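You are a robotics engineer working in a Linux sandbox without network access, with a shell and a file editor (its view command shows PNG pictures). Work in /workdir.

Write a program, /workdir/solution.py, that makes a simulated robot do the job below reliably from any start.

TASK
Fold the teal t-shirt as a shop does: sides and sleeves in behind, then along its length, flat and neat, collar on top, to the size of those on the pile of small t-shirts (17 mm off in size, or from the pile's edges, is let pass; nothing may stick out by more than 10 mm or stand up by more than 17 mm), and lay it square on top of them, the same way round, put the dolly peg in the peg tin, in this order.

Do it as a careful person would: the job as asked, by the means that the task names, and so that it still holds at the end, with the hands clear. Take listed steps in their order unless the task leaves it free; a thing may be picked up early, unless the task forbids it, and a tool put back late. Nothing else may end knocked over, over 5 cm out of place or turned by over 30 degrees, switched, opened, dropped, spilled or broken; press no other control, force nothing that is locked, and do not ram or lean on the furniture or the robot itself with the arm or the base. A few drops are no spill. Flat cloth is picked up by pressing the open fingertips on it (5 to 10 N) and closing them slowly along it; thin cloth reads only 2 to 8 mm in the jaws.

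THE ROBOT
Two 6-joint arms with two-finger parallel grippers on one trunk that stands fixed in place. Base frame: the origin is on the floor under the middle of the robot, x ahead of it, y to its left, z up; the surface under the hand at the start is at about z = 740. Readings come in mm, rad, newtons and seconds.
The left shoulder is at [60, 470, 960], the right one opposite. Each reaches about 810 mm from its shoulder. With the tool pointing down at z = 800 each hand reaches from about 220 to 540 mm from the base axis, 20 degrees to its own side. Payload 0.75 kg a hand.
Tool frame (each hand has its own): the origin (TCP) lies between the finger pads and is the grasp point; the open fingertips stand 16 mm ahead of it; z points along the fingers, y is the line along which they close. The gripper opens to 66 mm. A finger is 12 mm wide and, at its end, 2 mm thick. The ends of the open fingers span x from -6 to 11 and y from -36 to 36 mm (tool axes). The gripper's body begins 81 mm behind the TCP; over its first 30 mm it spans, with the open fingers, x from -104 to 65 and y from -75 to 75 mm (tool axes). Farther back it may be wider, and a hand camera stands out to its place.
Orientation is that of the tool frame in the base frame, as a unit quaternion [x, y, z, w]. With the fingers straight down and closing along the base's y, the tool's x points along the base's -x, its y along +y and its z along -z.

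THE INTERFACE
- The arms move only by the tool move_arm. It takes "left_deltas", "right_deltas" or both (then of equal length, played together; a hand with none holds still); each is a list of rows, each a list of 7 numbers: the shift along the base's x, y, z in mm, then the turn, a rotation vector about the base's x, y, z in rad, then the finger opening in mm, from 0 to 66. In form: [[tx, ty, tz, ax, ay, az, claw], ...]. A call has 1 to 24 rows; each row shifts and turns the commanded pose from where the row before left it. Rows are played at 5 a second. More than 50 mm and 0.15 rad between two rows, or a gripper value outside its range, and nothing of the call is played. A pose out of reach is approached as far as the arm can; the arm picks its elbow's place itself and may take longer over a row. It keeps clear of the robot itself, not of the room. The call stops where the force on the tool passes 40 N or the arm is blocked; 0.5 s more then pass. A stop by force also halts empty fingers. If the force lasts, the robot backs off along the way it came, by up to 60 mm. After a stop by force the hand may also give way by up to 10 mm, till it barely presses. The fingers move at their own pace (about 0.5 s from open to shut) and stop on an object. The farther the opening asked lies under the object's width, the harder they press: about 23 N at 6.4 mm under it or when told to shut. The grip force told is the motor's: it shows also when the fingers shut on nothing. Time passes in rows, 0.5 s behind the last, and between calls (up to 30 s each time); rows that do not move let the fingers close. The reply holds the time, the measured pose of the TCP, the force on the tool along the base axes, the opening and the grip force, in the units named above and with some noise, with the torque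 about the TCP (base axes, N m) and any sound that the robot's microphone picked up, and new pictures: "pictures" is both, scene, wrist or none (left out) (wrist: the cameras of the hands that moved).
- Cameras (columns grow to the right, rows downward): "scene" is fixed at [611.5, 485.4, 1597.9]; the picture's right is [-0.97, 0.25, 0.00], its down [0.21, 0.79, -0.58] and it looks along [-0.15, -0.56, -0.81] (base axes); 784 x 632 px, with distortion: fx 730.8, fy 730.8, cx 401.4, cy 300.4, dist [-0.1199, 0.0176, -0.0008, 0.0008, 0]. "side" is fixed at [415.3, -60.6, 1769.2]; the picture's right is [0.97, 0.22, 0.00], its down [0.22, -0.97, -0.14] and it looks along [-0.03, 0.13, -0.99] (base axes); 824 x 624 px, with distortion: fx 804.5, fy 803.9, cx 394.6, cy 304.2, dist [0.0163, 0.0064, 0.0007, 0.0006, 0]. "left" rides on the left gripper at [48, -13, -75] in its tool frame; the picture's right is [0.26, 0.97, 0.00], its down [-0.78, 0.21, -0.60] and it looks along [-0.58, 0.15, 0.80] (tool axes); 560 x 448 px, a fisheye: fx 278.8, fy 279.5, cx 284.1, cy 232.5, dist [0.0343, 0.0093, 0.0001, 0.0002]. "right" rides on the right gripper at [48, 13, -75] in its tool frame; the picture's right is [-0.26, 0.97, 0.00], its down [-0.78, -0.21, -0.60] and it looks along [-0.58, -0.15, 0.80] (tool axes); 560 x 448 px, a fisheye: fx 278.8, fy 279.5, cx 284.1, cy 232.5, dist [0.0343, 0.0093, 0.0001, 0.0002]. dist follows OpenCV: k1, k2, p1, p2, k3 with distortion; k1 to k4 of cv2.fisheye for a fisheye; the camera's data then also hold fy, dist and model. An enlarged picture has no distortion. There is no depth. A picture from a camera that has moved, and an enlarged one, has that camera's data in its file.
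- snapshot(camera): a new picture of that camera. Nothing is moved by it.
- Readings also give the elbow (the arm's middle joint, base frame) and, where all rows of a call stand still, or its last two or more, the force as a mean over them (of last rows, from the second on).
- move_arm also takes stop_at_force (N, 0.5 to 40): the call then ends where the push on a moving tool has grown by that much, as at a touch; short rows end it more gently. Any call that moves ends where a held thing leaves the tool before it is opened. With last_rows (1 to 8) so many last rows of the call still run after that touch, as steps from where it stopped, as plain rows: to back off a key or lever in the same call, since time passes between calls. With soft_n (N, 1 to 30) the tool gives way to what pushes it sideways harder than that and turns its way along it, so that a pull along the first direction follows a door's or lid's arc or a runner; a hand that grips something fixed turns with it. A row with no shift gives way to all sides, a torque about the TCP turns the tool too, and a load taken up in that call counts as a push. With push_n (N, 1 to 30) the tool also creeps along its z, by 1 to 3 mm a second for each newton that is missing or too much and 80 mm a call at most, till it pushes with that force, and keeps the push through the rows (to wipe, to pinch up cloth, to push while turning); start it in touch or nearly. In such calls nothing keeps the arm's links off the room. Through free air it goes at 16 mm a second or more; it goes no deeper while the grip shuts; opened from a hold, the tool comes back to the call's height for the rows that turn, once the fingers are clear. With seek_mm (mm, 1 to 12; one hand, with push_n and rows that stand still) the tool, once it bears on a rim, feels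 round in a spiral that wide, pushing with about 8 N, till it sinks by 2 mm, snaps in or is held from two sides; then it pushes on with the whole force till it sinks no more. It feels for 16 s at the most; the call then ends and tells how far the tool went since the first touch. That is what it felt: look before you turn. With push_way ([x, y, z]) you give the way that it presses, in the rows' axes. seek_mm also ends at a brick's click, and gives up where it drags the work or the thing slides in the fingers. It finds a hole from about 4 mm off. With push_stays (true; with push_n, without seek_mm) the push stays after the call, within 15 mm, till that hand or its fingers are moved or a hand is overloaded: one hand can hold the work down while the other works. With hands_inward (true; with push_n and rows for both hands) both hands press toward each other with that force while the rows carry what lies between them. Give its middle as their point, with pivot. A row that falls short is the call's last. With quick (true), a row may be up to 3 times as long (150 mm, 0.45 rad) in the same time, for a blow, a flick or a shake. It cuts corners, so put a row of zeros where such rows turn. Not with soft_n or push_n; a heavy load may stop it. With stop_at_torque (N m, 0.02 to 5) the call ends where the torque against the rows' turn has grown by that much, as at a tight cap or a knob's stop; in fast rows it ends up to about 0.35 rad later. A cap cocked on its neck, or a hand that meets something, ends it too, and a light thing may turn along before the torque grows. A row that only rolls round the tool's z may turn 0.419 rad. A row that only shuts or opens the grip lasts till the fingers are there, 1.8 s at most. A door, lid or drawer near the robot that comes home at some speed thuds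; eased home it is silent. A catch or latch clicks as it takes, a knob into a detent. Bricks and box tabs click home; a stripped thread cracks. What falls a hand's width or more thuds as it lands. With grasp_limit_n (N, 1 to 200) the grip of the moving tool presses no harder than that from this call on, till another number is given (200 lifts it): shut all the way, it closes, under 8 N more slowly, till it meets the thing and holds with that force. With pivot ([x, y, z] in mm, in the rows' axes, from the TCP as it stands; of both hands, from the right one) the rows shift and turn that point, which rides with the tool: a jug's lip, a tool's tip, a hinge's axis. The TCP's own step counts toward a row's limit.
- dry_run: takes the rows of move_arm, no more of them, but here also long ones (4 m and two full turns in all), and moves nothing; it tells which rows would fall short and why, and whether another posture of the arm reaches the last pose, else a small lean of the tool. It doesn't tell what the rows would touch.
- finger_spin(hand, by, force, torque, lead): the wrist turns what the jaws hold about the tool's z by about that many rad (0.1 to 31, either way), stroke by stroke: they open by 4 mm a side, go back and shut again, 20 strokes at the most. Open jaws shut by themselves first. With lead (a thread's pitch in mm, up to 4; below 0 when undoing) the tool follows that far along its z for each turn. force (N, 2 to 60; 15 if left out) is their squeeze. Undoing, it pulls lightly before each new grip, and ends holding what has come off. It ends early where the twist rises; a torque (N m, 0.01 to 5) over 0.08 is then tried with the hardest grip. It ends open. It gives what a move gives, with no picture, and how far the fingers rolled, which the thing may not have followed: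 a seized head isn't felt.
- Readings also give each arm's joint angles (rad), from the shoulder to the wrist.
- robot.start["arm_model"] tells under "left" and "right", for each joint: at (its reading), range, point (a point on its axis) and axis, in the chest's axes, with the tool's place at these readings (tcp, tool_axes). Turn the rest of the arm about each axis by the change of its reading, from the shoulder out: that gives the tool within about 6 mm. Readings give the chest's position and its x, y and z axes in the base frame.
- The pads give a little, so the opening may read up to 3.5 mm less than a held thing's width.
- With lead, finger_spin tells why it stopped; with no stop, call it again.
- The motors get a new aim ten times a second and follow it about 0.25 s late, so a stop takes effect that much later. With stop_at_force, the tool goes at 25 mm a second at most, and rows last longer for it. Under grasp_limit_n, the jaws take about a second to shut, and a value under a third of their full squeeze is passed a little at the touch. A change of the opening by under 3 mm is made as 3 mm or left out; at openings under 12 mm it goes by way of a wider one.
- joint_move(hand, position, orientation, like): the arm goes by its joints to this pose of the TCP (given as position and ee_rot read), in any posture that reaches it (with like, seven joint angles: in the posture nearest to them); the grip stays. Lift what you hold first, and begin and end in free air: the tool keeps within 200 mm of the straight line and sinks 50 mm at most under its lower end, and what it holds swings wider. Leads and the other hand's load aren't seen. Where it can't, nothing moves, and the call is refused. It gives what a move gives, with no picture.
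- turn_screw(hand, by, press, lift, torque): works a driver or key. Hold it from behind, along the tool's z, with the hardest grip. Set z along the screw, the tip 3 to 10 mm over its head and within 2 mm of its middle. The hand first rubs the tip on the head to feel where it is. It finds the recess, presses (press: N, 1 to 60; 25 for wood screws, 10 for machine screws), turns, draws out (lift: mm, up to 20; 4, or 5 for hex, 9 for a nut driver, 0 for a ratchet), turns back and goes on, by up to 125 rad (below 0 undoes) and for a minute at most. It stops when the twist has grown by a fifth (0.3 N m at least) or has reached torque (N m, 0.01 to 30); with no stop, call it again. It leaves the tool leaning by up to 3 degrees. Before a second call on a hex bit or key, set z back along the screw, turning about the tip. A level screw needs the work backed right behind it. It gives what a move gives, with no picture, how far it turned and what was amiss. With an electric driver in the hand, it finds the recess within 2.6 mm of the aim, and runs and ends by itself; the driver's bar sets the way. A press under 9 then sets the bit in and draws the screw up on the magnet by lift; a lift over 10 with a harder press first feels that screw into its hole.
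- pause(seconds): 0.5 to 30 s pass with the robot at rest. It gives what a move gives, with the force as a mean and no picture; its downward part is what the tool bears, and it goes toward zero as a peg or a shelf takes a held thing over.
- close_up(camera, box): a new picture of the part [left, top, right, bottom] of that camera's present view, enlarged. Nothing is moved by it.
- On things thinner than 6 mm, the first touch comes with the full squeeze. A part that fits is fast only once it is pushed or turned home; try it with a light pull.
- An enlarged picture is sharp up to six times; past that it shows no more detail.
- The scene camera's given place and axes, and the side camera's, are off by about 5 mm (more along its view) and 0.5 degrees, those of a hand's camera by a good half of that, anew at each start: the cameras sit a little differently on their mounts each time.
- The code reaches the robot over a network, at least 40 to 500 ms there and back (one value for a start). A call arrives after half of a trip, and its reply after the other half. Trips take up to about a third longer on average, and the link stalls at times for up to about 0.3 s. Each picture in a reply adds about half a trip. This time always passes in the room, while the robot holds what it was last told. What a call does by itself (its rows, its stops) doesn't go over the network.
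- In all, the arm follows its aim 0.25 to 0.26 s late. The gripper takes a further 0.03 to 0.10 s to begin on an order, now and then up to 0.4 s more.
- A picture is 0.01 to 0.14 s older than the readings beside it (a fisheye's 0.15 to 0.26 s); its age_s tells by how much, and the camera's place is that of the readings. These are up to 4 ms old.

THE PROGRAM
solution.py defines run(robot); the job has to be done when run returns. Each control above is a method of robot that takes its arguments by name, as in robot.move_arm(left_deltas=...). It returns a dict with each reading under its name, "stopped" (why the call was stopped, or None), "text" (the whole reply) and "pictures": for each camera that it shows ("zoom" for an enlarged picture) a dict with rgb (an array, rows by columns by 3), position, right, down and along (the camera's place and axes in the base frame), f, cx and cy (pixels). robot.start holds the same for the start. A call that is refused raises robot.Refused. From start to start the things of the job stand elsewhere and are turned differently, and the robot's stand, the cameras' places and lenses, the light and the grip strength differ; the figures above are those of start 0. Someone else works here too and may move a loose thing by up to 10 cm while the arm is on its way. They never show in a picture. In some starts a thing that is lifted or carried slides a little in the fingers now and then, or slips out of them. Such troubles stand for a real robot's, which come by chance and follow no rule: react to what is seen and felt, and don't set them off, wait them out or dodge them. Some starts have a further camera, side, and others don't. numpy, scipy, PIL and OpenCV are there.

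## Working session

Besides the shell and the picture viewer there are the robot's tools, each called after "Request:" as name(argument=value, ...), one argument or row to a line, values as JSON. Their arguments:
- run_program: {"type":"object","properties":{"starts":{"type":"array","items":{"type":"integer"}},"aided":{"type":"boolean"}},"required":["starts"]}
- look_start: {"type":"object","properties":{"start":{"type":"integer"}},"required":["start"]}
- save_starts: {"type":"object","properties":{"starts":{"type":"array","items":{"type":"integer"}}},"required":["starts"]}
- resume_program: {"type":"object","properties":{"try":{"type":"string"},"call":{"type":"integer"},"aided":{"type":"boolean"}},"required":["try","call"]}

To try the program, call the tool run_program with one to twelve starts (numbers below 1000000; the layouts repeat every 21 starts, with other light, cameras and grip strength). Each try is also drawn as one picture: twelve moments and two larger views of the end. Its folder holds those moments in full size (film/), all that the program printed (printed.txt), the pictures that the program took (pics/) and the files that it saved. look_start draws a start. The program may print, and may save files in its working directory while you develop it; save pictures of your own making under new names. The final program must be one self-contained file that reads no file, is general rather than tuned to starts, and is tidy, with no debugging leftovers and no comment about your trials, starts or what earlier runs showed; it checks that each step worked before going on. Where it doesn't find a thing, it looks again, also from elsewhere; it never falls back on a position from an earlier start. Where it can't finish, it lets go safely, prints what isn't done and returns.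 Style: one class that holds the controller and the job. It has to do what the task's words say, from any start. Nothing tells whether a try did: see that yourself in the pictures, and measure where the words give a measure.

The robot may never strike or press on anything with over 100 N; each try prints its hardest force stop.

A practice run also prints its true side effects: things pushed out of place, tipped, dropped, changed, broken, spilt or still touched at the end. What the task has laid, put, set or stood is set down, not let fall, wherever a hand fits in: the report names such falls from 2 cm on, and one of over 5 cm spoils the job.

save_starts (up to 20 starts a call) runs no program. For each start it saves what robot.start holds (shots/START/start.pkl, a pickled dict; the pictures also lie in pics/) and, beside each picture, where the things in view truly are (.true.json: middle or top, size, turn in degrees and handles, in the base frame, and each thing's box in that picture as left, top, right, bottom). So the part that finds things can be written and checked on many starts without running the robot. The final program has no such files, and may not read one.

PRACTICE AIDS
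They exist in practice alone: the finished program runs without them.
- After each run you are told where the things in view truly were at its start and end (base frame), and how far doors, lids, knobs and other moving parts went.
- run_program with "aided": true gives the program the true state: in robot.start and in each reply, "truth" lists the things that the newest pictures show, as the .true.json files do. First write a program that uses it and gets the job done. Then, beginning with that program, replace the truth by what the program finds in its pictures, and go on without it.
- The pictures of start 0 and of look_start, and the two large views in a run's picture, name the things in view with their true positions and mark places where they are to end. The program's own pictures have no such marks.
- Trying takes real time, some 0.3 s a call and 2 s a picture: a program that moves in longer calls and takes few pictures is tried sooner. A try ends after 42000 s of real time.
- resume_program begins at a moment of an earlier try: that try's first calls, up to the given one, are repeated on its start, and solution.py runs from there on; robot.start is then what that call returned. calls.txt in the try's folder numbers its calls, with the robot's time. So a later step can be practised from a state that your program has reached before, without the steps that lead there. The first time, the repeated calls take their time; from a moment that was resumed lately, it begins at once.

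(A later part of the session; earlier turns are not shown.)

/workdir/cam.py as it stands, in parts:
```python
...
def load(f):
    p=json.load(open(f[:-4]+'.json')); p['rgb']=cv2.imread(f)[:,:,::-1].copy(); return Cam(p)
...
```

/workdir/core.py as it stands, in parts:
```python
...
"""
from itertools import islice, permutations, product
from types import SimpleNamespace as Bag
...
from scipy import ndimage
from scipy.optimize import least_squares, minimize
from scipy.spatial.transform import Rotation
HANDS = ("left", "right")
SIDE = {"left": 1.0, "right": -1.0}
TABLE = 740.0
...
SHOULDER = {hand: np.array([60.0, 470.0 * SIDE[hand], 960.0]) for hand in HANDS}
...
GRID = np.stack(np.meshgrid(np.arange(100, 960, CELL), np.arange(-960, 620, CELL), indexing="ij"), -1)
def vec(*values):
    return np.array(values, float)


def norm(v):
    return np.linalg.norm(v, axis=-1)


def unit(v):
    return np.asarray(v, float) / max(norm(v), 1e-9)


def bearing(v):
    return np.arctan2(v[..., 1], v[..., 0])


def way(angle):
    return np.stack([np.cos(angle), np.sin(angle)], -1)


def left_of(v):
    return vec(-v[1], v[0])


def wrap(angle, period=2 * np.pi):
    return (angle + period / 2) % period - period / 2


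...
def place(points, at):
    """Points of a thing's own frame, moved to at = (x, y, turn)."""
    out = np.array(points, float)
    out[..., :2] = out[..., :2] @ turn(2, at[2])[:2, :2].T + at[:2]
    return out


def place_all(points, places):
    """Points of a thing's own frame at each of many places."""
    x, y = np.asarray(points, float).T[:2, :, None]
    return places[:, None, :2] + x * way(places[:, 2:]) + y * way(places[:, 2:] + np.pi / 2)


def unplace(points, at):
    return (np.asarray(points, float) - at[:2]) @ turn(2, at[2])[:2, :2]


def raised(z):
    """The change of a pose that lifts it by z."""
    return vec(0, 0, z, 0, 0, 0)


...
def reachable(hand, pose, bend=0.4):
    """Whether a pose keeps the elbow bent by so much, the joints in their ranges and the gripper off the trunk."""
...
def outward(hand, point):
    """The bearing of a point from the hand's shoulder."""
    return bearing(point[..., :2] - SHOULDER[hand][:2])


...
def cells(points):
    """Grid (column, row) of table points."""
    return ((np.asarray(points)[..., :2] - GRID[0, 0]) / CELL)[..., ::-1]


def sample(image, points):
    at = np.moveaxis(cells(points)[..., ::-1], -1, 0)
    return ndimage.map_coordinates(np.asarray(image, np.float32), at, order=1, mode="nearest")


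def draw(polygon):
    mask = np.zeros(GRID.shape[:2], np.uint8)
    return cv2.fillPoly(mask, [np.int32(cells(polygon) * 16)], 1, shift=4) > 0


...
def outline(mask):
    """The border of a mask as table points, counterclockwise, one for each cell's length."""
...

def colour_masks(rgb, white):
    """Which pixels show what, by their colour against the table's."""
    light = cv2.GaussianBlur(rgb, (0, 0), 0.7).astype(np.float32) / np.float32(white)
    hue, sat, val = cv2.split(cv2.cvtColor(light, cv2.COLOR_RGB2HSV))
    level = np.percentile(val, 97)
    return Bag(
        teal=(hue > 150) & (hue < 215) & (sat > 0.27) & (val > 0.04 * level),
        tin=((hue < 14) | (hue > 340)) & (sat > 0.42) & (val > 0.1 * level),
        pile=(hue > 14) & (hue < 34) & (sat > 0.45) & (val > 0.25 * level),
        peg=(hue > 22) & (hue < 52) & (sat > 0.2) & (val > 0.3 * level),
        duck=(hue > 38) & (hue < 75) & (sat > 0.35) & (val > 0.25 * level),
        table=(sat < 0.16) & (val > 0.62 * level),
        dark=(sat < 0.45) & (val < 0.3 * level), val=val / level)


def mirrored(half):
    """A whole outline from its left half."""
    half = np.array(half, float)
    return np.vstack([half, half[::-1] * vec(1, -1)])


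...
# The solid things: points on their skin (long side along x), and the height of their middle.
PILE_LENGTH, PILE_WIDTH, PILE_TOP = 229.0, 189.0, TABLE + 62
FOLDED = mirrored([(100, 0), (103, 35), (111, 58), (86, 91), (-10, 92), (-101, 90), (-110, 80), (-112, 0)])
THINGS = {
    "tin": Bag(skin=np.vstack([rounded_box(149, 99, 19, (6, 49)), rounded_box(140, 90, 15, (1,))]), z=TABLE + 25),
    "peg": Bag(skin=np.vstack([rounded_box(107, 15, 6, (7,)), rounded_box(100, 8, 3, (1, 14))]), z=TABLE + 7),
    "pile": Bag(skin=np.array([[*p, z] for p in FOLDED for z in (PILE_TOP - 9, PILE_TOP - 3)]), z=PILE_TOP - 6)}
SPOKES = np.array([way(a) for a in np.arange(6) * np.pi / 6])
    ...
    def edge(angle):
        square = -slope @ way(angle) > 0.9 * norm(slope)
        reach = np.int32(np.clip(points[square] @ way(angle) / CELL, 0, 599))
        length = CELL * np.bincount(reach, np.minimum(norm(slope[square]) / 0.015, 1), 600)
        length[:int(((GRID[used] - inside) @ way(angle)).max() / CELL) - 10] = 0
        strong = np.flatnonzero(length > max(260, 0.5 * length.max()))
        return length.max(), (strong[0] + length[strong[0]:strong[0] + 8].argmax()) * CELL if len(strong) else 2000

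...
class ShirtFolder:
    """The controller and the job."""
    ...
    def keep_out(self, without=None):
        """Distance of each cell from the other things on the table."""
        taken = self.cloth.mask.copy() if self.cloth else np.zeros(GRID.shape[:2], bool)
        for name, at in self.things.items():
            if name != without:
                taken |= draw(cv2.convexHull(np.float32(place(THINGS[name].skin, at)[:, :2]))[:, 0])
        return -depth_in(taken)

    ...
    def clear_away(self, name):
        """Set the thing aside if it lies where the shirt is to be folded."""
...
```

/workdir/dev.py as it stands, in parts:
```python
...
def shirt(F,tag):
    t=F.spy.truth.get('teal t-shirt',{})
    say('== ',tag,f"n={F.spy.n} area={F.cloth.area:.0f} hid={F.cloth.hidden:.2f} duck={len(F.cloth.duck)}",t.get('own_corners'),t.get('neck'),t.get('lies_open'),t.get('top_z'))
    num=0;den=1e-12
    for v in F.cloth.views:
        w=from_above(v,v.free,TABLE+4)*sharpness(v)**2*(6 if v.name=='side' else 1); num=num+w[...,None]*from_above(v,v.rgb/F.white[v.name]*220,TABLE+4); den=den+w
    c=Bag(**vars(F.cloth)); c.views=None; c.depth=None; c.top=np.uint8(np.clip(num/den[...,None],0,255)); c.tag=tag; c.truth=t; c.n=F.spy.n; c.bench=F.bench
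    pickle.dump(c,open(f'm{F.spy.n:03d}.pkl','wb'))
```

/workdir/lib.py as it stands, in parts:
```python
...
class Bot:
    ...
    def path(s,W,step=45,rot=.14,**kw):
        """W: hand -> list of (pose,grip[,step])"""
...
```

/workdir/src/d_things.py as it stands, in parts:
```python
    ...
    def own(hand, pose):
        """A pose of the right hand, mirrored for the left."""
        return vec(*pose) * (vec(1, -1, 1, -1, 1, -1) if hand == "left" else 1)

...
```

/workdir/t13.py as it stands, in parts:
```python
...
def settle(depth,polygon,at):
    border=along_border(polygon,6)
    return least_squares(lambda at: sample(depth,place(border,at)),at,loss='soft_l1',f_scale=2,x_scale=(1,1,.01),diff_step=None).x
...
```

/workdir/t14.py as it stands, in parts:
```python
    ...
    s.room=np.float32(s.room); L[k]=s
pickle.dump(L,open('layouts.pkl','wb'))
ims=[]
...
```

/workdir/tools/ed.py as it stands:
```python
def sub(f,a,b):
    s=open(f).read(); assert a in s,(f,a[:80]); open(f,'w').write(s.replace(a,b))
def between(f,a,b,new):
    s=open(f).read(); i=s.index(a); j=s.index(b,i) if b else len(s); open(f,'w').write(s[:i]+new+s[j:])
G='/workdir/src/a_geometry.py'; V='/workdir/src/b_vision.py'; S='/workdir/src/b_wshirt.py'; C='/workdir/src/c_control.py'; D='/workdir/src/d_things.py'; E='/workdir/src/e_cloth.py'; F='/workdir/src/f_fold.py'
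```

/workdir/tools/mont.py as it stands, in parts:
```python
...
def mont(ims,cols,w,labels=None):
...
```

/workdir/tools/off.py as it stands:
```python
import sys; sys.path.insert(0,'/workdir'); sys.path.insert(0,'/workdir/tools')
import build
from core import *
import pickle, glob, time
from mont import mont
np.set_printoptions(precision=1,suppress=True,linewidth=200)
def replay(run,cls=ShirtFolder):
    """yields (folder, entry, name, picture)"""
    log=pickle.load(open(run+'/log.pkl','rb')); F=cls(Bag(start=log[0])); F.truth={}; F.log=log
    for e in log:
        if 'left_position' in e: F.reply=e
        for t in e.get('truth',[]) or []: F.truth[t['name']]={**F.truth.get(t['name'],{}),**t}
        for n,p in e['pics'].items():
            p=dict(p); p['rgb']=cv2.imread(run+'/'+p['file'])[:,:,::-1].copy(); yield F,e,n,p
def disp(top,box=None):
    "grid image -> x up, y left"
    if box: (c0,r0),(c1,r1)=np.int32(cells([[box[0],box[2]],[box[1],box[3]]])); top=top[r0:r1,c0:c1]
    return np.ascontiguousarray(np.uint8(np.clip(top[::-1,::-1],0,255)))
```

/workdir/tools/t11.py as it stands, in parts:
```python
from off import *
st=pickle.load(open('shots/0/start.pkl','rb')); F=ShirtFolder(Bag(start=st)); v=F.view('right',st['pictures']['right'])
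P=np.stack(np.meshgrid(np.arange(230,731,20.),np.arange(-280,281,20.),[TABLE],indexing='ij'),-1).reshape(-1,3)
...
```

```bash
cd /workdir && python - <<'E'
import sys; sys.path.insert(0,'tools')
from ed import *
open(S,'w').write('''# The shirt in its own frame: the origin in the middle of the hem, x toward the collar.
HALF_WIDTH, LENGTH, HALF_FOLDED = 156.0, 428.0, 91.0
SIDE_OUT = [(0, 0), (0, HALF_WIDTH), (245, HALF_WIDTH), (226, 182), (298, 234), (385, 135), (LENGTH, 48), (LENGTH - 9, 0)]
SIDE_IN = [(0, 0), (0, HALF_FOLDED), (406, HALF_FOLDED), (LENGTH, 48), (LENGTH - 9, 0)]
SHIRT, STRIP = mirrored(SIDE_OUT), mirrored(SIDE_IN)
HALF_DONE = np.vstack([SIDE_IN, SHIRT[len(SIDE_OUT):]])


def corners(cloth, radius=28):
    """The outline's convex corners, each with the way it points and how sharp it is (0 straight, 0.5 square)."""
    disc = np.array([r * way(a) for r in np.linspace(0.3, 1, 4) * radius for a in np.arange(24) * np.pi / 12])
    covered = sample(cloth.mask, cloth.outline[:, None] + disc)
    sharp = 1 - 2 * covered.mean(1)
    peaks = np.flatnonzero((sharp == ndimage.maximum_filter1d(sharp, 21, mode="wrap")) & (sharp > 0.12))
    return [Bag(index=i, point=cloth.outline[i], out=-unit(covered[i] @ disc), sharp=sharp[i]) for i in peaks]


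def edges(cloth):
    """The stretches of the outline from corner to corner, counterclockwise, the most like the hem first."""
    found = []
    for first, second in permutations(corners(cloth), 2):
        span = second.point - first.point
        line = np.roll(cloth.outline, -first.index, axis=0) - first.point
        end = (second.index - first.index) % len(line)
        bulge = abs(line[:end] @ left_of(unit(span))).max()
        steps = np.array([20, 45, 70])
        sides = np.vstack([line[-steps], line[(end + steps) % len(line)] - span])
        slants = wrap(bearing(sides) - bearing(span) - np.pi / 2)
        doubt = ((norm(span) - 303) / 28) ** 2 + (bulge / 24) ** 2 + np.log1p((slants / 0.45) ** 2).sum() / 1.5
        found.append(Bag(ends=(first, second), length=norm(span), bulge=bulge, doubt=doubt,
                         frame=vec(*(first.point + span / 2), bearing(span) + np.pi / 2)))
    return sorted(found, key=lambda edge: edge.doubt)


''')
sub(V,'''def colour_masks(''','''def settle(depth, polygon, at):
    """The place near at where a polygon's border best lies on a mask's, given the depth in that mask."""
    ends = zip(polygon, np.roll(polygon, -1, axis=0))
    border = np.vstack([np.linspace(a, b, int(norm(b - a) / 6), endpoint=False) for a, b in ends])
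    return least_squares(lambda at: sample(depth, place(border, at)), at, loss="soft_l1", f_scale=2,
                         x_scale=(1, 1, 0.01), diff_step=None, max_nfev=60).x


def colour_masks(''')
sub(V,"FOLDED = mirrored([(100, 0), (103, 35), (111, 58), (86, 91), (-10, 92), (-101, 90), (-110, 80), (-112, 0)])",
"""FOLDED = mirrored([(97, 0), (101, 32), (108, 50), (89, 89), (-10, 89), (-98, 83), (-106, 72), (-109, 0)])
NECKLINE = vec(100, 0) - vec(57, 55) * way(np.linspace(-1.1, 1.1, 15))""")
sub(V,"PILE_LENGTH, PILE_WIDTH, PILE_TOP = 229.0, 189.0, TABLE + 62","PILE_TOP = TABLE + 62")
sub(V,"for z in (PILE_TOP - 9, PILE_TOP - 3)]), z=PILE_TOP - 6)","for z in (PILE_TOP - 11, PILE_TOP - 4)]), z=PILE_TOP - 8)")
E
cat > t16.py <<'E'
import sys; sys.path.insert(0,'tools')
from off import *
ims=[];seen=set()
for f in sorted(glob.glob(sys.argv[1]+'*/m[0-9]*.pkl')):
    c=pickle.load(open(f,'rb')); key=tuple(c.truth['centre'])
    if c.area<60000 or key in seen or c.tag not in('spread','sleeves'): continue
    seen.add(key); H=np.array(c.truth['own_corners'])[:2,:2]; es=edges(c)
    good=lambda e:min(max(norm(np.array([k.point for k in e.ends])-h)) for h in(H,H[::-1]))<45
    g=[e for e in es if good(e)]
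    im=c.top[:,:,::-1].copy(); e=es[0]
    cv2.line(im,*[np.int32(cells(k.point)).tolist() for k in e.ends],(0,0,255),2)
    for h in H: cv2.circle(im,np.int32(cells(h)).tolist(),5,(0,255,0),-1)
    im=disp(im,(210,810,-300,300)); cv2.putText(im,f"{f.split('start')[-1][:-4]} {e.doubt:.1f} {es[1].doubt:.1f} true {g[0].doubt if g else -1:.1f}",(3,14),0,.5,(0,0,200),1); ims.append(im)
cv2.imwrite('a.png',mont(ims,7,265))
E
rm -f a.png; python t16.py runs/013
```

```text
(no output)
```

View /workdir/a.png

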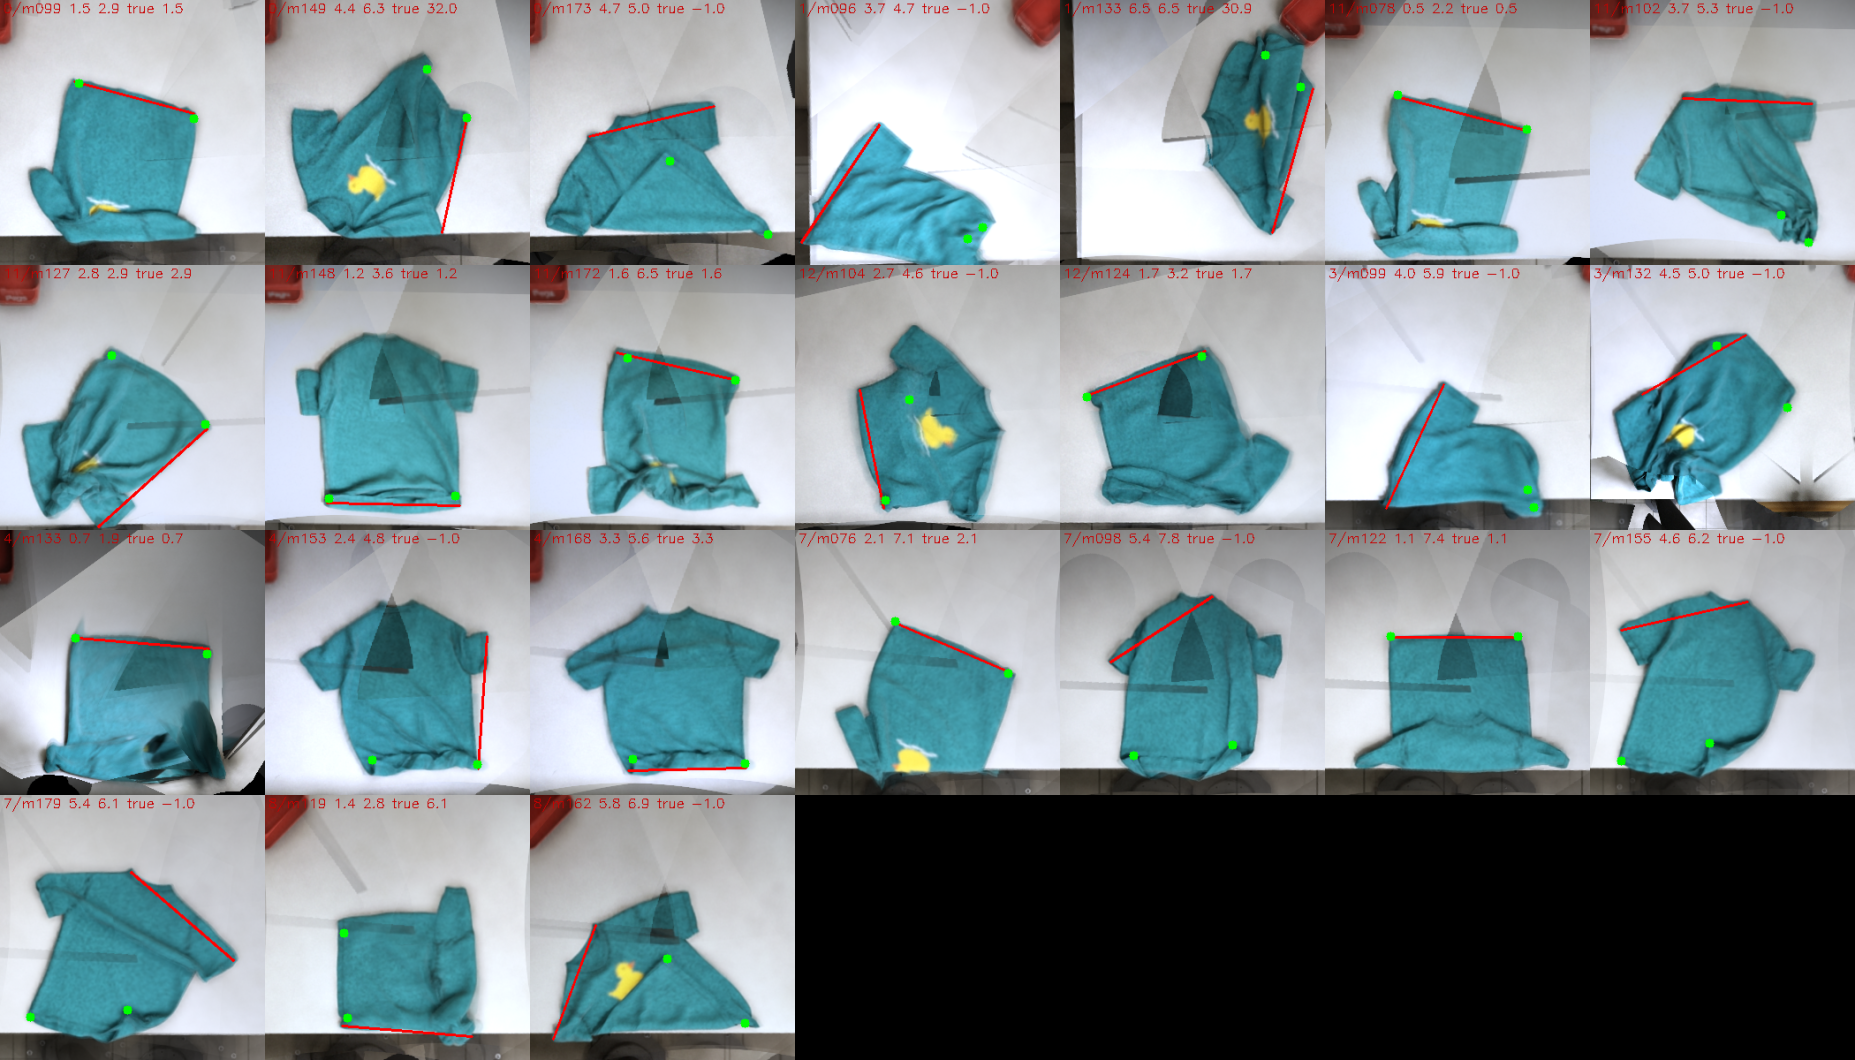

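```bash
cd /workdir && python - <<'E'
import sys; sys.path.insert(0,'tools')
from ed import *
# ---- vision
between(V,"def settle(","def colour_masks(",'''def border(polygon):
    ends = zip(polygon, np.roll(polygon, -1, axis=0))
    return np.vstack([np.linspace(a, b, int(norm(b - a) / 6), endpoint=False) for a, b in ends])


def settle(depth, points, at):
    """The place near at where the points lie best on a mask's border, given the depth in that mask."""
    return least_squares(lambda at: sample(depth, place(points, at)), at, loss="soft_l1", f_scale=2,
                         x_scale=(1, 1, 0.01), max_nfev=60).x


''')
sub(V,"        dark=(sat","        dark=(sat")
open(S,'a').write('''def lie(cloth, shape, at):
    """How the cloth lies against a shape: the shape's place, their overlap, and the cloth's bounds in that frame."""
    at = settle(cloth.depth, border(shape), at)
    mask, local = draw(place(shape, at)), unplace(cloth.outline, at)
    return Bag(at=at, overlap=(mask & cloth.mask).sum() / (mask | cloth.mask).sum(), low=local.min(0), high=local.max(0))


# The pile is pushed with the open fingertips: for each way (off its collar), how far behind its middle they are.
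# A point ahead of its middle, the axle, then follows the way that the hand faces.
FACES = {0.0: 118.0, np.pi / 2: 99.0, -np.pi / 2: 99.0}
AXLE, PUSH_TILT = 65.0, 0.3
CURVES = (0, 1 / 450, -1 / 450, 1 / 240, -1 / 240, 1 / 155, -1 / 155)


def pushed(at, face, curve, length):
    """Where the pile ends after a push along an arc."""
    start, bend = at[..., 2] + face, curve * length
    shift = AXLE * (way(start) - way(start + bend)) + length * np.sinc(bend / 2 / np.pi) * way(start + bend / 2)
    return at + np.concatenate([shift, np.full_like(shift[..., :1], bend)], -1)


@cache
def push_reach():
    """Where the right hand can push, by x, y and heading."""
    poses = product(np.arange(0, 800, 15), np.arange(-1000, 300, 15), np.arange(-18, 19) * np.pi / 18)
    return np.reshape([x > 200 and 230 < np.hypot(x - 60, y + 470) < 680
                       and reachable("right", vec(x, y, TABLE + 8, heading, PUSH_TILT, 0), 0.55)
                       for x, y, heading in poses], (54, 87, 37))


def can_push(hand, face, places):
    headings = places[:, 2] + face
    x, y = (places[:, :2] - FACES[face] * way(headings)).T
    index = [x / 15, (1000 - SIDE[hand] * y) / 15, 18 - SIDE[hand] * wrap(headings) * 18 / np.pi]
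    return ndimage.map_coordinates(push_reach(), index, order=0)


def plan_pushes(start, space, room, miss):
    """The cheapest pushes that bring the pile to a place with the least miss, clear of all else and on the table."""
    def clear(places, face):
        rim = place_all(FOLDED[1::2] * 1.04, places)
        hand = places[:, :2] - (FACES[face] + 25) * way(places[:, 2] + face)
        return (sample(room, rim).min(1) > overhang) & (sample(space, rim).min(1) > gap) & (sample(space, hand) > 55)

    overhang = min(-5, sample(room, place(FOLDED * 1.04, start)).min() - 12)
    gap = min(18, sample(space, place(FOLDED * 1.04, start)).min() - 4)
    places, costs, plans = start[None], np.zeros(1), [[]]
    best, seen = Bag(cost=miss(places)[0], plan=[]), set()
    for _ in range(6):
        grown = []
        for hand, face, curve in product(HANDS, FACES, CURVES):
            alive = np.flatnonzero(can_push(hand, face, places))
            for length in range(0, 281, 20):
                ends = pushed(places[alive], face, curve, length)
                fine = can_push(hand, face, ends) & clear(ends, face)
                alive = alive[fine]
                if length:
                    price = costs[alive] + 150 + length * (1 + 60 * abs(curve))
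                    grown += zip(price + miss(ends[fine]), price, alive, ends[fine], repeat((hand, face, curve, length)))
        kept = []
        for total, price, parent, end, push in sorted(grown, key=lambda option: option[0]):
            cell = round(end[0] / 25), round(end[1] / 25), round(wrap(end[2]) / 0.17)
            if total < best.cost:
                best = Bag(cost=total, plan=plans[parent] + [push])
            if cell not in seen and price + 170 < best.cost and len(kept) < 2500:
                seen.add(cell)
                kept.append((end, price, plans[parent] + [push]))
        if not kept:
            break
        places, costs, plans = np.array([k[0] for k in kept]), np.array([k[1] for k in kept]), [k[2] for k in kept]
    return best.plan


def laying_miss(places, margin=0.0):
    """By how much both hands fall short of laying the folded shirt on the pile at each of these places."""
    miss = 200 * np.maximum(abs(wrap(places[:, 2] - np.pi)) - 1.1 + margin / 200, 0)
    for hand in HANDS:
        tips = place_all([(-115, -75 * SIDE[hand]), (80, -75 * SIDE[hand])], places)
        miss += np.maximum(norm(tips - SHOULDER[hand][:2]) - (745, 700) + margin, 0).sum(1)
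        miss += np.maximum(280 + margin - tips[:, 1, 0], 0)
    return miss


''')
sub(G,"from itertools import islice, permutations, product","from functools import cache\nfrom itertools import islice, permutations, product, repeat")
sub(G,"import least_squares, minimize","import least_squares")
E
cat > t17.py <<'E'
import sys; sys.path.insert(0,'tools')
from off import *
L=pickle.load(open('layouts.pkl','rb')); st=pickle.load(open('shots/0/start.pkl','rb')); ims=[]
t=time.time(); push_reach(); print(time.time()-t)
ks=[int(a) for a in sys.argv[1:]] or list(L)
for k in ks:
    s=L[k]; F=ShirtFolder(Bag(start=st)); F.room=s.room; F.things=dict(s.things); F.cloth=s.cloth
    F.bench=vec(next(x for x in range(272,400,4) if sample(F.room,np.array([[x,150.],[x,-150]])).min()>12),0,0) if k!=13 else vec(300,0,0)
    F.locate=lambda n,h=None:F.things[n]
    def carry(n,g,r=0): F.homes.setdefault(n,F.things[n]); F.things[n]=g.goal; return True
    F.carry=carry
    for n in('tin','peg'): F.clear_away(n)
    F.cloth=Bag(mask=draw(place(FOLDED,vec(F.bench[0]+160,80,0))))
    im=np.full((*GRID.shape[:2],3),90,np.uint8); im[s.room>0]=235; im[F.cloth.mask]=(140,140,0)
    for n,c in(('tin',(0,0,200)),('peg',(0,160,220)),('pile',(0,120,255))):
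        im[draw(cv2.convexHull(np.float32(place(THINGS[n].skin,F.things[n])[:,:2]))[:,0])]=c
    home=at=F.things['pile']; out=f'{k} '
    for leg,miss,col in(('out',lambda p:25*laying_miss(p,15),(255,0,0)),('back',lambda p:12*np.maximum(norm(p[:,:2]-home[:2])-8,0)+1200*np.maximum(abs(wrap(p[:,2]-home[2]))-.08,0),(0,150,0))):
        t=time.time(); plan=plan_pushes(at,F.keep_out('pile'),F.room,miss); out+=f'| {leg} {time.time()-t:.0f}s '
        for h,f,c,l in plan:
            line=np.array([pushed(at,f,c,x) for x in np.linspace(0,l,10)]); at=line[-1]; out+=f"{h[0]}{np.sign(f):.0f}/{np.degrees(c*l):.0f}/{l} "
            cv2.polylines(im,[np.int32(cells(line))],False,col,3)
        out+=f'-> {at[:2].round()} {np.degrees(wrap(at[2]-(home[2] if leg=="back" else 0))):.0f} miss {miss(at[None])[0]:.0f} '
        cv2.polylines(im,[np.int32(cells(place(FOLDED,at)))],True,col,2); F.cloth=None
    print(out,flush=True); im=disp(im); cv2.putText(im,str(k),(10,50),0,1.6,(0,0,255),3); ims.append(im)
cv2.imwrite('a.png',mont(ims,4,470))
E
rm -f a.png; time python t17.py 0 1 2 3 16 17 20 13
```

```text
4.237126588821411
0 | out 3s r0/-10/40 r-1/-15/40 r1/-15/40 r-1/13/100 r1/36/280 r1/59/160 -> [ 386. -206.] 95 miss 6804 | back 2s r0/5/20 r-1/-7/20 r0/-15/40 r-1/-37/100 r-1/-8/60 r-1/0/260 -> [ 684. -411.] 6 miss 2343 
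1 | out 3s r1/52/140 r0/104/280 r-1/52/140 -> [ 488. -148.] -157 miss 0 | back 4s r-1/-37/100 l1/24/100 r1/67/180 r0/57/240 r-1/38/160 -> [ 366. -684.] -4 miss 0 
2 | out 4s r1/89/240 r0/104/280 r-1/22/60 -> [ 424. -176.] -174 miss 15 | back 3s r1/67/280 r0/59/160 r-1/25/200 -> [ 371. -735.] 6 miss 27 
3 | out 1s r0/30/80 r0/5/40 -> [ 653. -587.] 64 miss 33973 | back 0s -> [ 653. -587.] 35 miss 1998 
16 | out 2s r0/-30/80 r-1/-15/40 r0/-7/20 r1/0/120 r1/-67/180 -> [ 701. -498.] -94 miss 23081 | back 0s -> [ 701. -498.] -118 miss 6744 
17 | out 1s r0/30/80 r0/-8/60 -> [ 725. -534.] 43 miss 35698 | back 0s -> [ 725. -534.] 22 miss 1911 
20 | out 4s r-1/-15/40 r1/53/220 r0/104/280 r-1/59/160 -> [ 511. -127.] -154 miss 0 | back 4s r-1/-52/140 l1/43/180 r1/67/180 r0/48/200 r-1/53/220 -> [ 355. -703.] -2 miss 0 
13 | out 0s -> [ 725. -253.] 40 miss 26442 | back 0s -> [ 725. -253.] 0 miss 0 
real	0m55.919s
user	0m53.315s
sys	0m0.311s
```

```bash
cd /workdir && python - <<'E'
import sys; sys.path.insert(0,'tools')
from ed import *
sub(S,"AXLE, PUSH_TILT = 65.0, 0.3\n","""AXLE = 65.0
# How the pushing hand may lean, forward and sideways. Upright, it would touch a shirt that lies on the pile.
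LEANS = [(forward, aside) for forward in (0.3, 0.15, 0.03) for aside in (0, 0.2, -0.2)]
""")
between(S,"@cache","def plan_pushes(",'''def push_pose(hand, tip, heading, loaded, bend=0.4):
    """A pose in reach with the fingertips at tip, side by side across a heading; or None."""
    home = outward(hand, tip)
    for lean in LEANS[:3] if loaded else LEANS:
        aside = bearing(vec(*lean))
        pose = vec(*tip, home + wrap(heading - home) + aside, norm(lean), aside) + raised(28 * abs(lean[1]))
        if reachable(hand, pose, bend):
            return pose
    return None


@cache
def push_reach(loaded):
    """Where a hand can push, by distance from its shoulder and by heading off the arm's own."""
    return np.array([[push_pose("right", SHOULDER["right"] + vec(reach, 0, TABLE - 952), heading, loaded, 0.42) is not None
                      for heading in np.arange(0, 3.2, 0.05)] for reach in range(0, 750, 6)])


def can_push(hand, face, places, loaded):
    headings = places[:, 2] + face
    tips = places[:, :2] - FACES[face] * way(headings)
    index = [norm(tips - SHOULDER[hand][:2]) / 6, abs(wrap(headings - outward(hand, tips))) / 0.05]
    return ndimage.map_coordinates(push_reach(loaded), index, order=0) & (tips[:, 0] > 275 + 20 * np.cos(headings))


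''')
sub(S,"def plan_pushes(start, space, room, miss):","def plan_pushes(start, space, room, miss, loaded):")
sub(S,"can_push(hand, face, places))","can_push(hand, face, places, loaded))")
sub(S,"can_push(hand, face, ends) &","can_push(hand, face, ends, loaded) &")
sub('t17.py',"push_reach();","push_reach(True); push_reach(False);")
sub('t17.py',"F.room,miss)","F.room,miss,leg=='back')")
E
rm -f a.png; time python t17.py
```

```text
3.078343629837036
0 | out 4s r1/52/140 r0/96/260 -> [ 396. -164.] 174 miss 47 | back 6s r-1/22/60 r1/74/200 r0/59/160 r-1/37/100 r0/15/40 -> [ 521. -535.] -5 miss 12 
1 | out 5s r1/67/180 r0/96/260 r-1/19/80 -> [ 388. -178.] 178 miss 0 | back 4s r1/89/240 r0/52/140 r-1/38/160 -> [ 367. -675.] 0 miss 25 
2 | out 6s r1/96/260 r0/96/260 r-1/14/60 -> [ 389. -175.] 178 miss 0 | back 5s r1/74/200 r0/81/220 r-1/0/160 -> [ 362. -735.] 2 miss 0 
3 | out 5s r0/-15/40 r1/57/240 r0/104/280 -> [ 421. -149.] 175 miss 107 | back 4s l1/15/40 r1/89/240 r0/67/180 r-1/37/100 -> [ 552. -665.] -7 miss 144 
4 | out 5s r1/44/120 r0/104/280 r-1/7/20 -> [ 381. -188.] 180 miss 0 | back 6s r1/74/200 r0/59/160 r1/37/100 r-1/37/100 -> [ 461. -584.] 2 miss 0 
5 | out 6s r1/59/160 r0/89/240 r-1/13/100 -> [ 384. -200.] -176 miss 0 | back 5s r1/104/280 r0/44/120 r-1/52/140 -> [ 504. -675.] 0 miss 0 
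6 | out 5s r0/22/60 r1/96/260 r0/74/200 -> [ 392. -131.] 172 miss 0 | back 4s l1/15/40 r1/96/260 r0/44/120 -> [ 538. -505.] -13 miss 166 
7 | out 6s r1/52/140 r0/89/240 r-1/19/80 -> [ 413. -182.] -174 miss 0 | back 6s r1/74/200 r0/67/180 r1/22/60 r-1/37/100 -> [ 501. -613.] -1 miss 0 
8 | out 6s r1/67/280 r0/104/280 -> [ 388. -171.] 174 miss 77 | back 5s r-1/7/20 r1/89/240 r0/67/280 r-1/22/60 -> [ 539. -681.] -5 miss 0 
9 | out 6s r1/104/280 r1/15/40 r0/81/220 -> [ 392. -150.] 173 miss 0 | back 5s r1/89/240 r0/67/280 -> [ 496. -648.] -5 miss 113 
10 | out 7s r-1/-10/40 r1/52/140 r0/96/260 r-1/30/80 -> [ 405. -191.] -171 miss 0 | back 6s r1/81/220 r0/37/100 r-1/67/180 -> [ 371. -629.] -7 miss 57 
11 | out 5s r1/81/220 r0/104/280 -> [ 390. -174.] 177 miss 0 | back 5s r1/89/240 r0/74/200 r-1/8/60 -> [ 475. -651.] -5 miss 49 
12 | out 5s r1/59/160 r0/89/240 r-1/5/40 -> [ 401. -157.] 175 miss 0 | back 6s r1/89/240 r0/74/200 r1/22/60 r-1/15/40 -> [ 523. -570.] -7 miss 60 
13 | out 0s -> [ 725. -253.] 40 miss 26442 | back 0s -> [ 725. -253.] 0 miss 0 
14 | out 7s r1/59/160 r0/96/260 r-1/14/60 -> [ 404. -165.] 178 miss 0 | back 5s r1/89/240 r0/59/160 r-1/37/100 -> [ 425. -636.] -6 miss 31 
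15 | out 5s r1/52/140 r0/104/280 r-1/5/20 -> [ 384. -174.] 176 miss 0 | back 6s r1/96/260 r0/59/160 r-1/30/80 r1/15/40 -> [ 458. -598.] -0 miss 0 
16 | out 6s r1/38/160 r0/96/260 r-1/38/160 -> [ 412. -204.] -163 miss 0 | back 5s r1/48/200 r0/89/240 r-1/52/140 -> [ 424. -755.] 1 miss 0 
17 | out 1s r-1/22/60 r0/15/40 r0/0/160 r0/-3/20 -> [ 749. -493.] 55 miss 33556 | back 0s -> [ 749. -493.] 34 miss 2688 
18 | out 7s r-1/37/100 r0/104/280 r-1/36/280 -> [ 436. -190.] -161 miss 0 | back 6s r1/59/160 r0/52/140 r-1/67/180 -> [ 366. -626.] -6 miss 39 
19 | out 5s r-1/7/20 r1/67/180 r0/89/240 -> [ 410. -116.] 169 miss 0 | back 5s l1/30/80 r1/67/180 r0/74/200 r1/22/60 -> [ 536. -504.] -5 miss 40 
20 | out 7s r-1/-15/40 r1/74/200 r0/96/260 r-1/24/100 -> [ 386. -201.] -175 miss 0 | back 5s r1/74/200 r0/53/220 r-1/52/140 -> [ 346. -714.] -3 miss 5 
real	3m57.509s
user	3m46.549s
sys	0m0.596s
```

```bash
cd /workdir && python - <<'E'
import sys; sys.path.insert(0,'tools')
from ed import *
between(S,"# The pile is pushed","def laying_miss(",'''# The pile is pushed with the open fingertips, on its folded end or a long side, along an arc that an axle
# ahead of its middle follows. A push: its way off the collar's, and where the fingertips are in that frame.
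PUSHES = [Bag(hand=hand, face=face, tip=vec(-behind, -45 * np.sign(curve) * tight), axle=30 if tight else 65, curve=curve)
          for hand in HANDS for face, behind in ((0, 118), (np.pi / 2, 99), (-np.pi / 2, 99))
          for curve in (0, 1 / 450, -1 / 450, 1 / 240, -1 / 240, 1 / 160, -1 / 160, 1 / 130, -1 / 130)
          for tight in [abs(curve) > 1 / 150]]
# How the pushing hand may lean, forward and sideways. Upright, it would touch a shirt that lies on the pile.
LEANS = [vec(forward, aside) for forward in (0.3, 0.15, 0.03) for aside in (0, 0.2, -0.2)]


def pushed(places, push, length):
    """Where the pile ends after a push of this length from each of the places."""
    start, bend = places[:, 2] + push.face, push.curve * length
    shift = push.axle * (way(start) - way(start + bend)) + length * np.sinc(bend / 2 / np.pi) * way(start + bend / 2)
    return places + np.c_[shift, np.full(len(places), bend)]


def pushing_tips(places, push, back=0.0):
    return place_all([push.tip - vec(back, 0)], places + vec(0, 0, push.face))[:, 0]


def push_pose(hand, tip, heading, loaded, bend):
    """A pose in reach with the fingertips at tip, side by side across a heading; or None."""
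    home = outward(hand, tip)
    for lean in LEANS[:3] if loaded else LEANS:
        aside = bearing(lean)
        pose = vec(*tip, home + wrap(heading - home) + aside, norm(lean), aside) + raised(28 * abs(lean[1]))
        if reachable(hand, pose, bend):
            return pose
    return None


@cache
def push_reach(loaded):
    """Where a hand can push, by distance from its shoulder and by heading off the arm's own."""
    return np.array([[push_pose("right", SHOULDER["right"] + vec(reach, 0, TABLE - 952), heading, loaded, 0.45) is not None
                      for heading in np.arange(0, 3.2, 0.07)] for reach in range(0, 720, 8)])


def plan_pushes(start, space, room, miss, loaded):
    """The cheapest pushes, each with its length, that bring the pile where miss is least.

    space and room tell each cell's distance from other things and from the table's edges.
    """
    rim = FOLDED[1::2] * 1.04
    free = np.float32(np.minimum(*(distance - min(least, sample(distance, place(rim, start)).min() - 8)
                                   for distance, least in ((room, -5), (space, 18)))))

    def possible(places, push):
        headings, tips = places[:, 2] + push.face, pushing_tips(places, push)
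        index = [norm(tips - SHOULDER[push.hand][:2]) / 8, abs(wrap(headings - outward(push.hand, tips))) / 0.07]
        return (ndimage.map_coordinates(push_reach(loaded), index, order=0) & (tips[:, 0] > 275 + 20 * np.cos(headings))
                & (sample(free, place_all(rim, places)).min(1) > 0) & (sample(space, pushing_tips(places, push, 25)) > 55))

    places, costs, plans, seen = start[None], np.zeros(1), [[]], []
    best = Bag(cost=miss(places)[0], plan=[])
    for _ in range(6):
        grown = [np.zeros((0, 7))]
        for number, push in enumerate(PUSHES):
            alive = np.flatnonzero(possible(places, push))
            setting = costs + 150 + 2 * np.maximum(norm(pushing_tips(places, push) - SHOULDER[push.hand][:2]) - 520, 0)
            for length in range(20, 281, 20):
                ends = pushed(places[alive], push, length)
                fine = possible(ends, push)
                alive = alive[fine]
                price = setting[alive] + length * (1 + 9000 * push.curve ** 2)
                grown.append(np.c_[ends[fine], price, alive, np.tile([number, length], (len(alive), 1))])
        grown = np.vstack(grown)
        totals = grown[:, 3] + miss(grown[:, :3])
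        grown = grown[np.argsort(totals)]
        cells_met = np.c_[grown[:, :2] / 25, wrap(grown[:, 2]) / 0.17].round() @ (1e4, 1e2, 1)
        firsts = np.sort(np.unique(cells_met, return_index=True)[1])
        ways = [plans[int(parent)] + [(PUSHES[int(number)], length)] for parent, number, length in grown[firsts, 4:]]
        if ways and totals.min() < best.cost:
            best = Bag(cost=totals.min(), plan=ways[0])
        kept = np.flatnonzero(~np.isin(cells_met[firsts], seen) & (grown[firsts, 3] + 170 < best.cost))[:1500]
        if not len(kept):
            break
        seen = np.r_[seen, cells_met[firsts[kept]]]
        places, costs, plans = grown[firsts[kept], :3], grown[firsts[kept], 3], [ways[i] for i in kept]
    return best.plan


''')
sub(G,"product, repeat","product")
sub('t17.py',"for h,f,c,l in plan:","for p,l in plan:")
sub('t17.py',"""line=np.array([pushed(at,f,c,x) for""","""h,f,c=p.hand,p.face,p.curve; line=np.array([pushed(at[None],p,x)[0] for""")
sub('t17.py',"""/{l} \"""","""/{l:.0f}{'t'*(p.axle<50)} \"""")
E
rm -f a.png; time python t17.py
```

```text
1.469597339630127
0 | out 1s r1/50/140 r0/100/280 -> [ 388. -151.] 177 miss 0 | back 2s r-1/14/40 r1/64/180 r0/97/220t r-1/26/60t -> [ 533. -528.] -7 miss 68 
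1 | out 2s r1/64/180 r0/100/280 r-1/21/60 -> [ 382. -181.] -178 miss 0 | back 1s r1/64/180 r0/86/240 r-1/24/100 -> [ 362. -685.] 0 miss 0 
2 | out 2s r1/100/280 r0/86/240 r-1/21/60 -> [ 389. -177.] 180 miss 0 | back 1s r1/79/220 r0/57/240 r-1/18/140 -> [ 363. -727.] 2 miss 0 
3 | out 2s r1/-26/60t r1/72/200 r0/100/280 -> [ 407. -143.] 174 miss 0 | back 1s r1/97/220t r0/79/220 r-1/43/120 -> [ 553. -648.] 4 miss 0 
4 | out 1s r1/43/120 r0/100/280 r-1/10/40 -> [ 398. -167.] 177 miss 0 | back 2s r1/79/180t r0/71/160t r-1/53/120t -> [ 453. -587.] -4 miss 0 
5 | out 1s r1/50/140 r0/100/280 r-1/19/80 -> [ 405. -199.] -167 miss 0 | back 2s r1/79/220 r0/57/160 r-1/53/120t -> [ 505. -665.] -2 miss 0 
6 | out 1s r1/97/220t r0/97/220t -> [ 400. -128.] 174 miss 0 | back 1s r1/88/200t r0/79/220 -> [ 516. -512.] 1 miss 110 
7 | out 1s r1/50/140 r0/93/260 r-1/18/40t -> [ 389. -206.] -173 miss 0 | back 1s r1/79/180t r0/62/140t r-1/62/140t -> [ 486. -613.] 4 miss 76 
8 | out 2s r1/79/220 r0/93/260 r-1/14/40 -> [ 397. -200.] -170 miss 0 | back 1s r1/72/200 r0/93/260 r-1/8/60 -> [ 537. -686.] -1 miss 0 
9 | out 1s r1/106/240t r0/100/280 -> [ 387. -181.] 179 miss 0 | back 1s r1/86/240 r0/62/260 -> [ 517. -653.] -6 miss 85 
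10 | out 2s r1/18/40t r0/123/280t r-1/33/140 -> [ 412. -211.] -165 miss 0 | back 2s r1/43/120 r0/79/180t r-1/62/140t -> [ 373. -628.] -2 miss 0 
11 | out 1s r1/67/280 r0/115/260t -> [ 384. -160.] 174 miss 0 | back 2s r1/100/280 r0/48/200 r-1/26/60t -> [ 488. -650.] -4 miss 0 
12 | out 1s r1/28/220 r0/123/280t -> [ 383. -144.] 174 miss 0 | back 2s r1/88/200t r0/88/200t r-1/35/80t -> [ 526. -564.] 3 miss 0 
13 | out 0s -> [ 725. -253.] 40 miss 26442 | back 0s -> [ 725. -253.] 0 miss 0 
14 | out 2s r1/64/180 r0/86/240 r-1/21/60 -> [ 395. -168.] -180 miss 0 | back 1s r1/71/160t r0/86/240 r-1/35/80t -> [ 433. -622.] 4 miss 21 
15 | out 1s r1/57/160 r0/86/240 r-1/18/40t -> [ 392. -169.] 177 miss 0 | back 1s r1/71/160t r0/97/220t r-1/29/80 -> [ 451. -588.] -3 miss 0 
16 | out 2s r1/38/160 r0/100/280 r-1/20/160 -> [ 394. -189.] -177 miss 0 | back 2s r1/79/220 r0/57/240 r-1/62/140t -> [ 439. -758.] -3 miss 25 
17 | out 2s r1/-18/40t r1/79/220 r0/93/260 -> [ 441. -120.] 175 miss 0 | back 1s l1/21/60 r1/48/200 r0/123/280t r-1/9/20t -> [ 601. -600.] -4 miss 0 
18 | out 2s r-1/14/40 r0/123/280t r-1/33/260 -> [ 435. -184.] -167 miss 0 | back 2s r1/50/140 r0/71/160t r-1/64/180 -> [ 357. -627.] -4 miss 0 
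19 | out 1s r1/72/200 r0/97/220t -> [ 390. -120.] 174 miss 0 | back 2s l1/26/60t r1/62/140t r0/88/200t r-1/18/40t -> [ 535. -497.] 3 miss 0 
20 | out 2s r-1/-9/20t r1/43/120 r0/106/240t r-1/57/240 -> [ 486. -168.] -157 miss 0 | back 2s r-1/38/160 l0/48/200 r0/36/280 r-1/36/280 -> [ 354. -707.] -6 miss 20 
real	1m28.364s
user	1m27.315s
sys	0m0.795s
```

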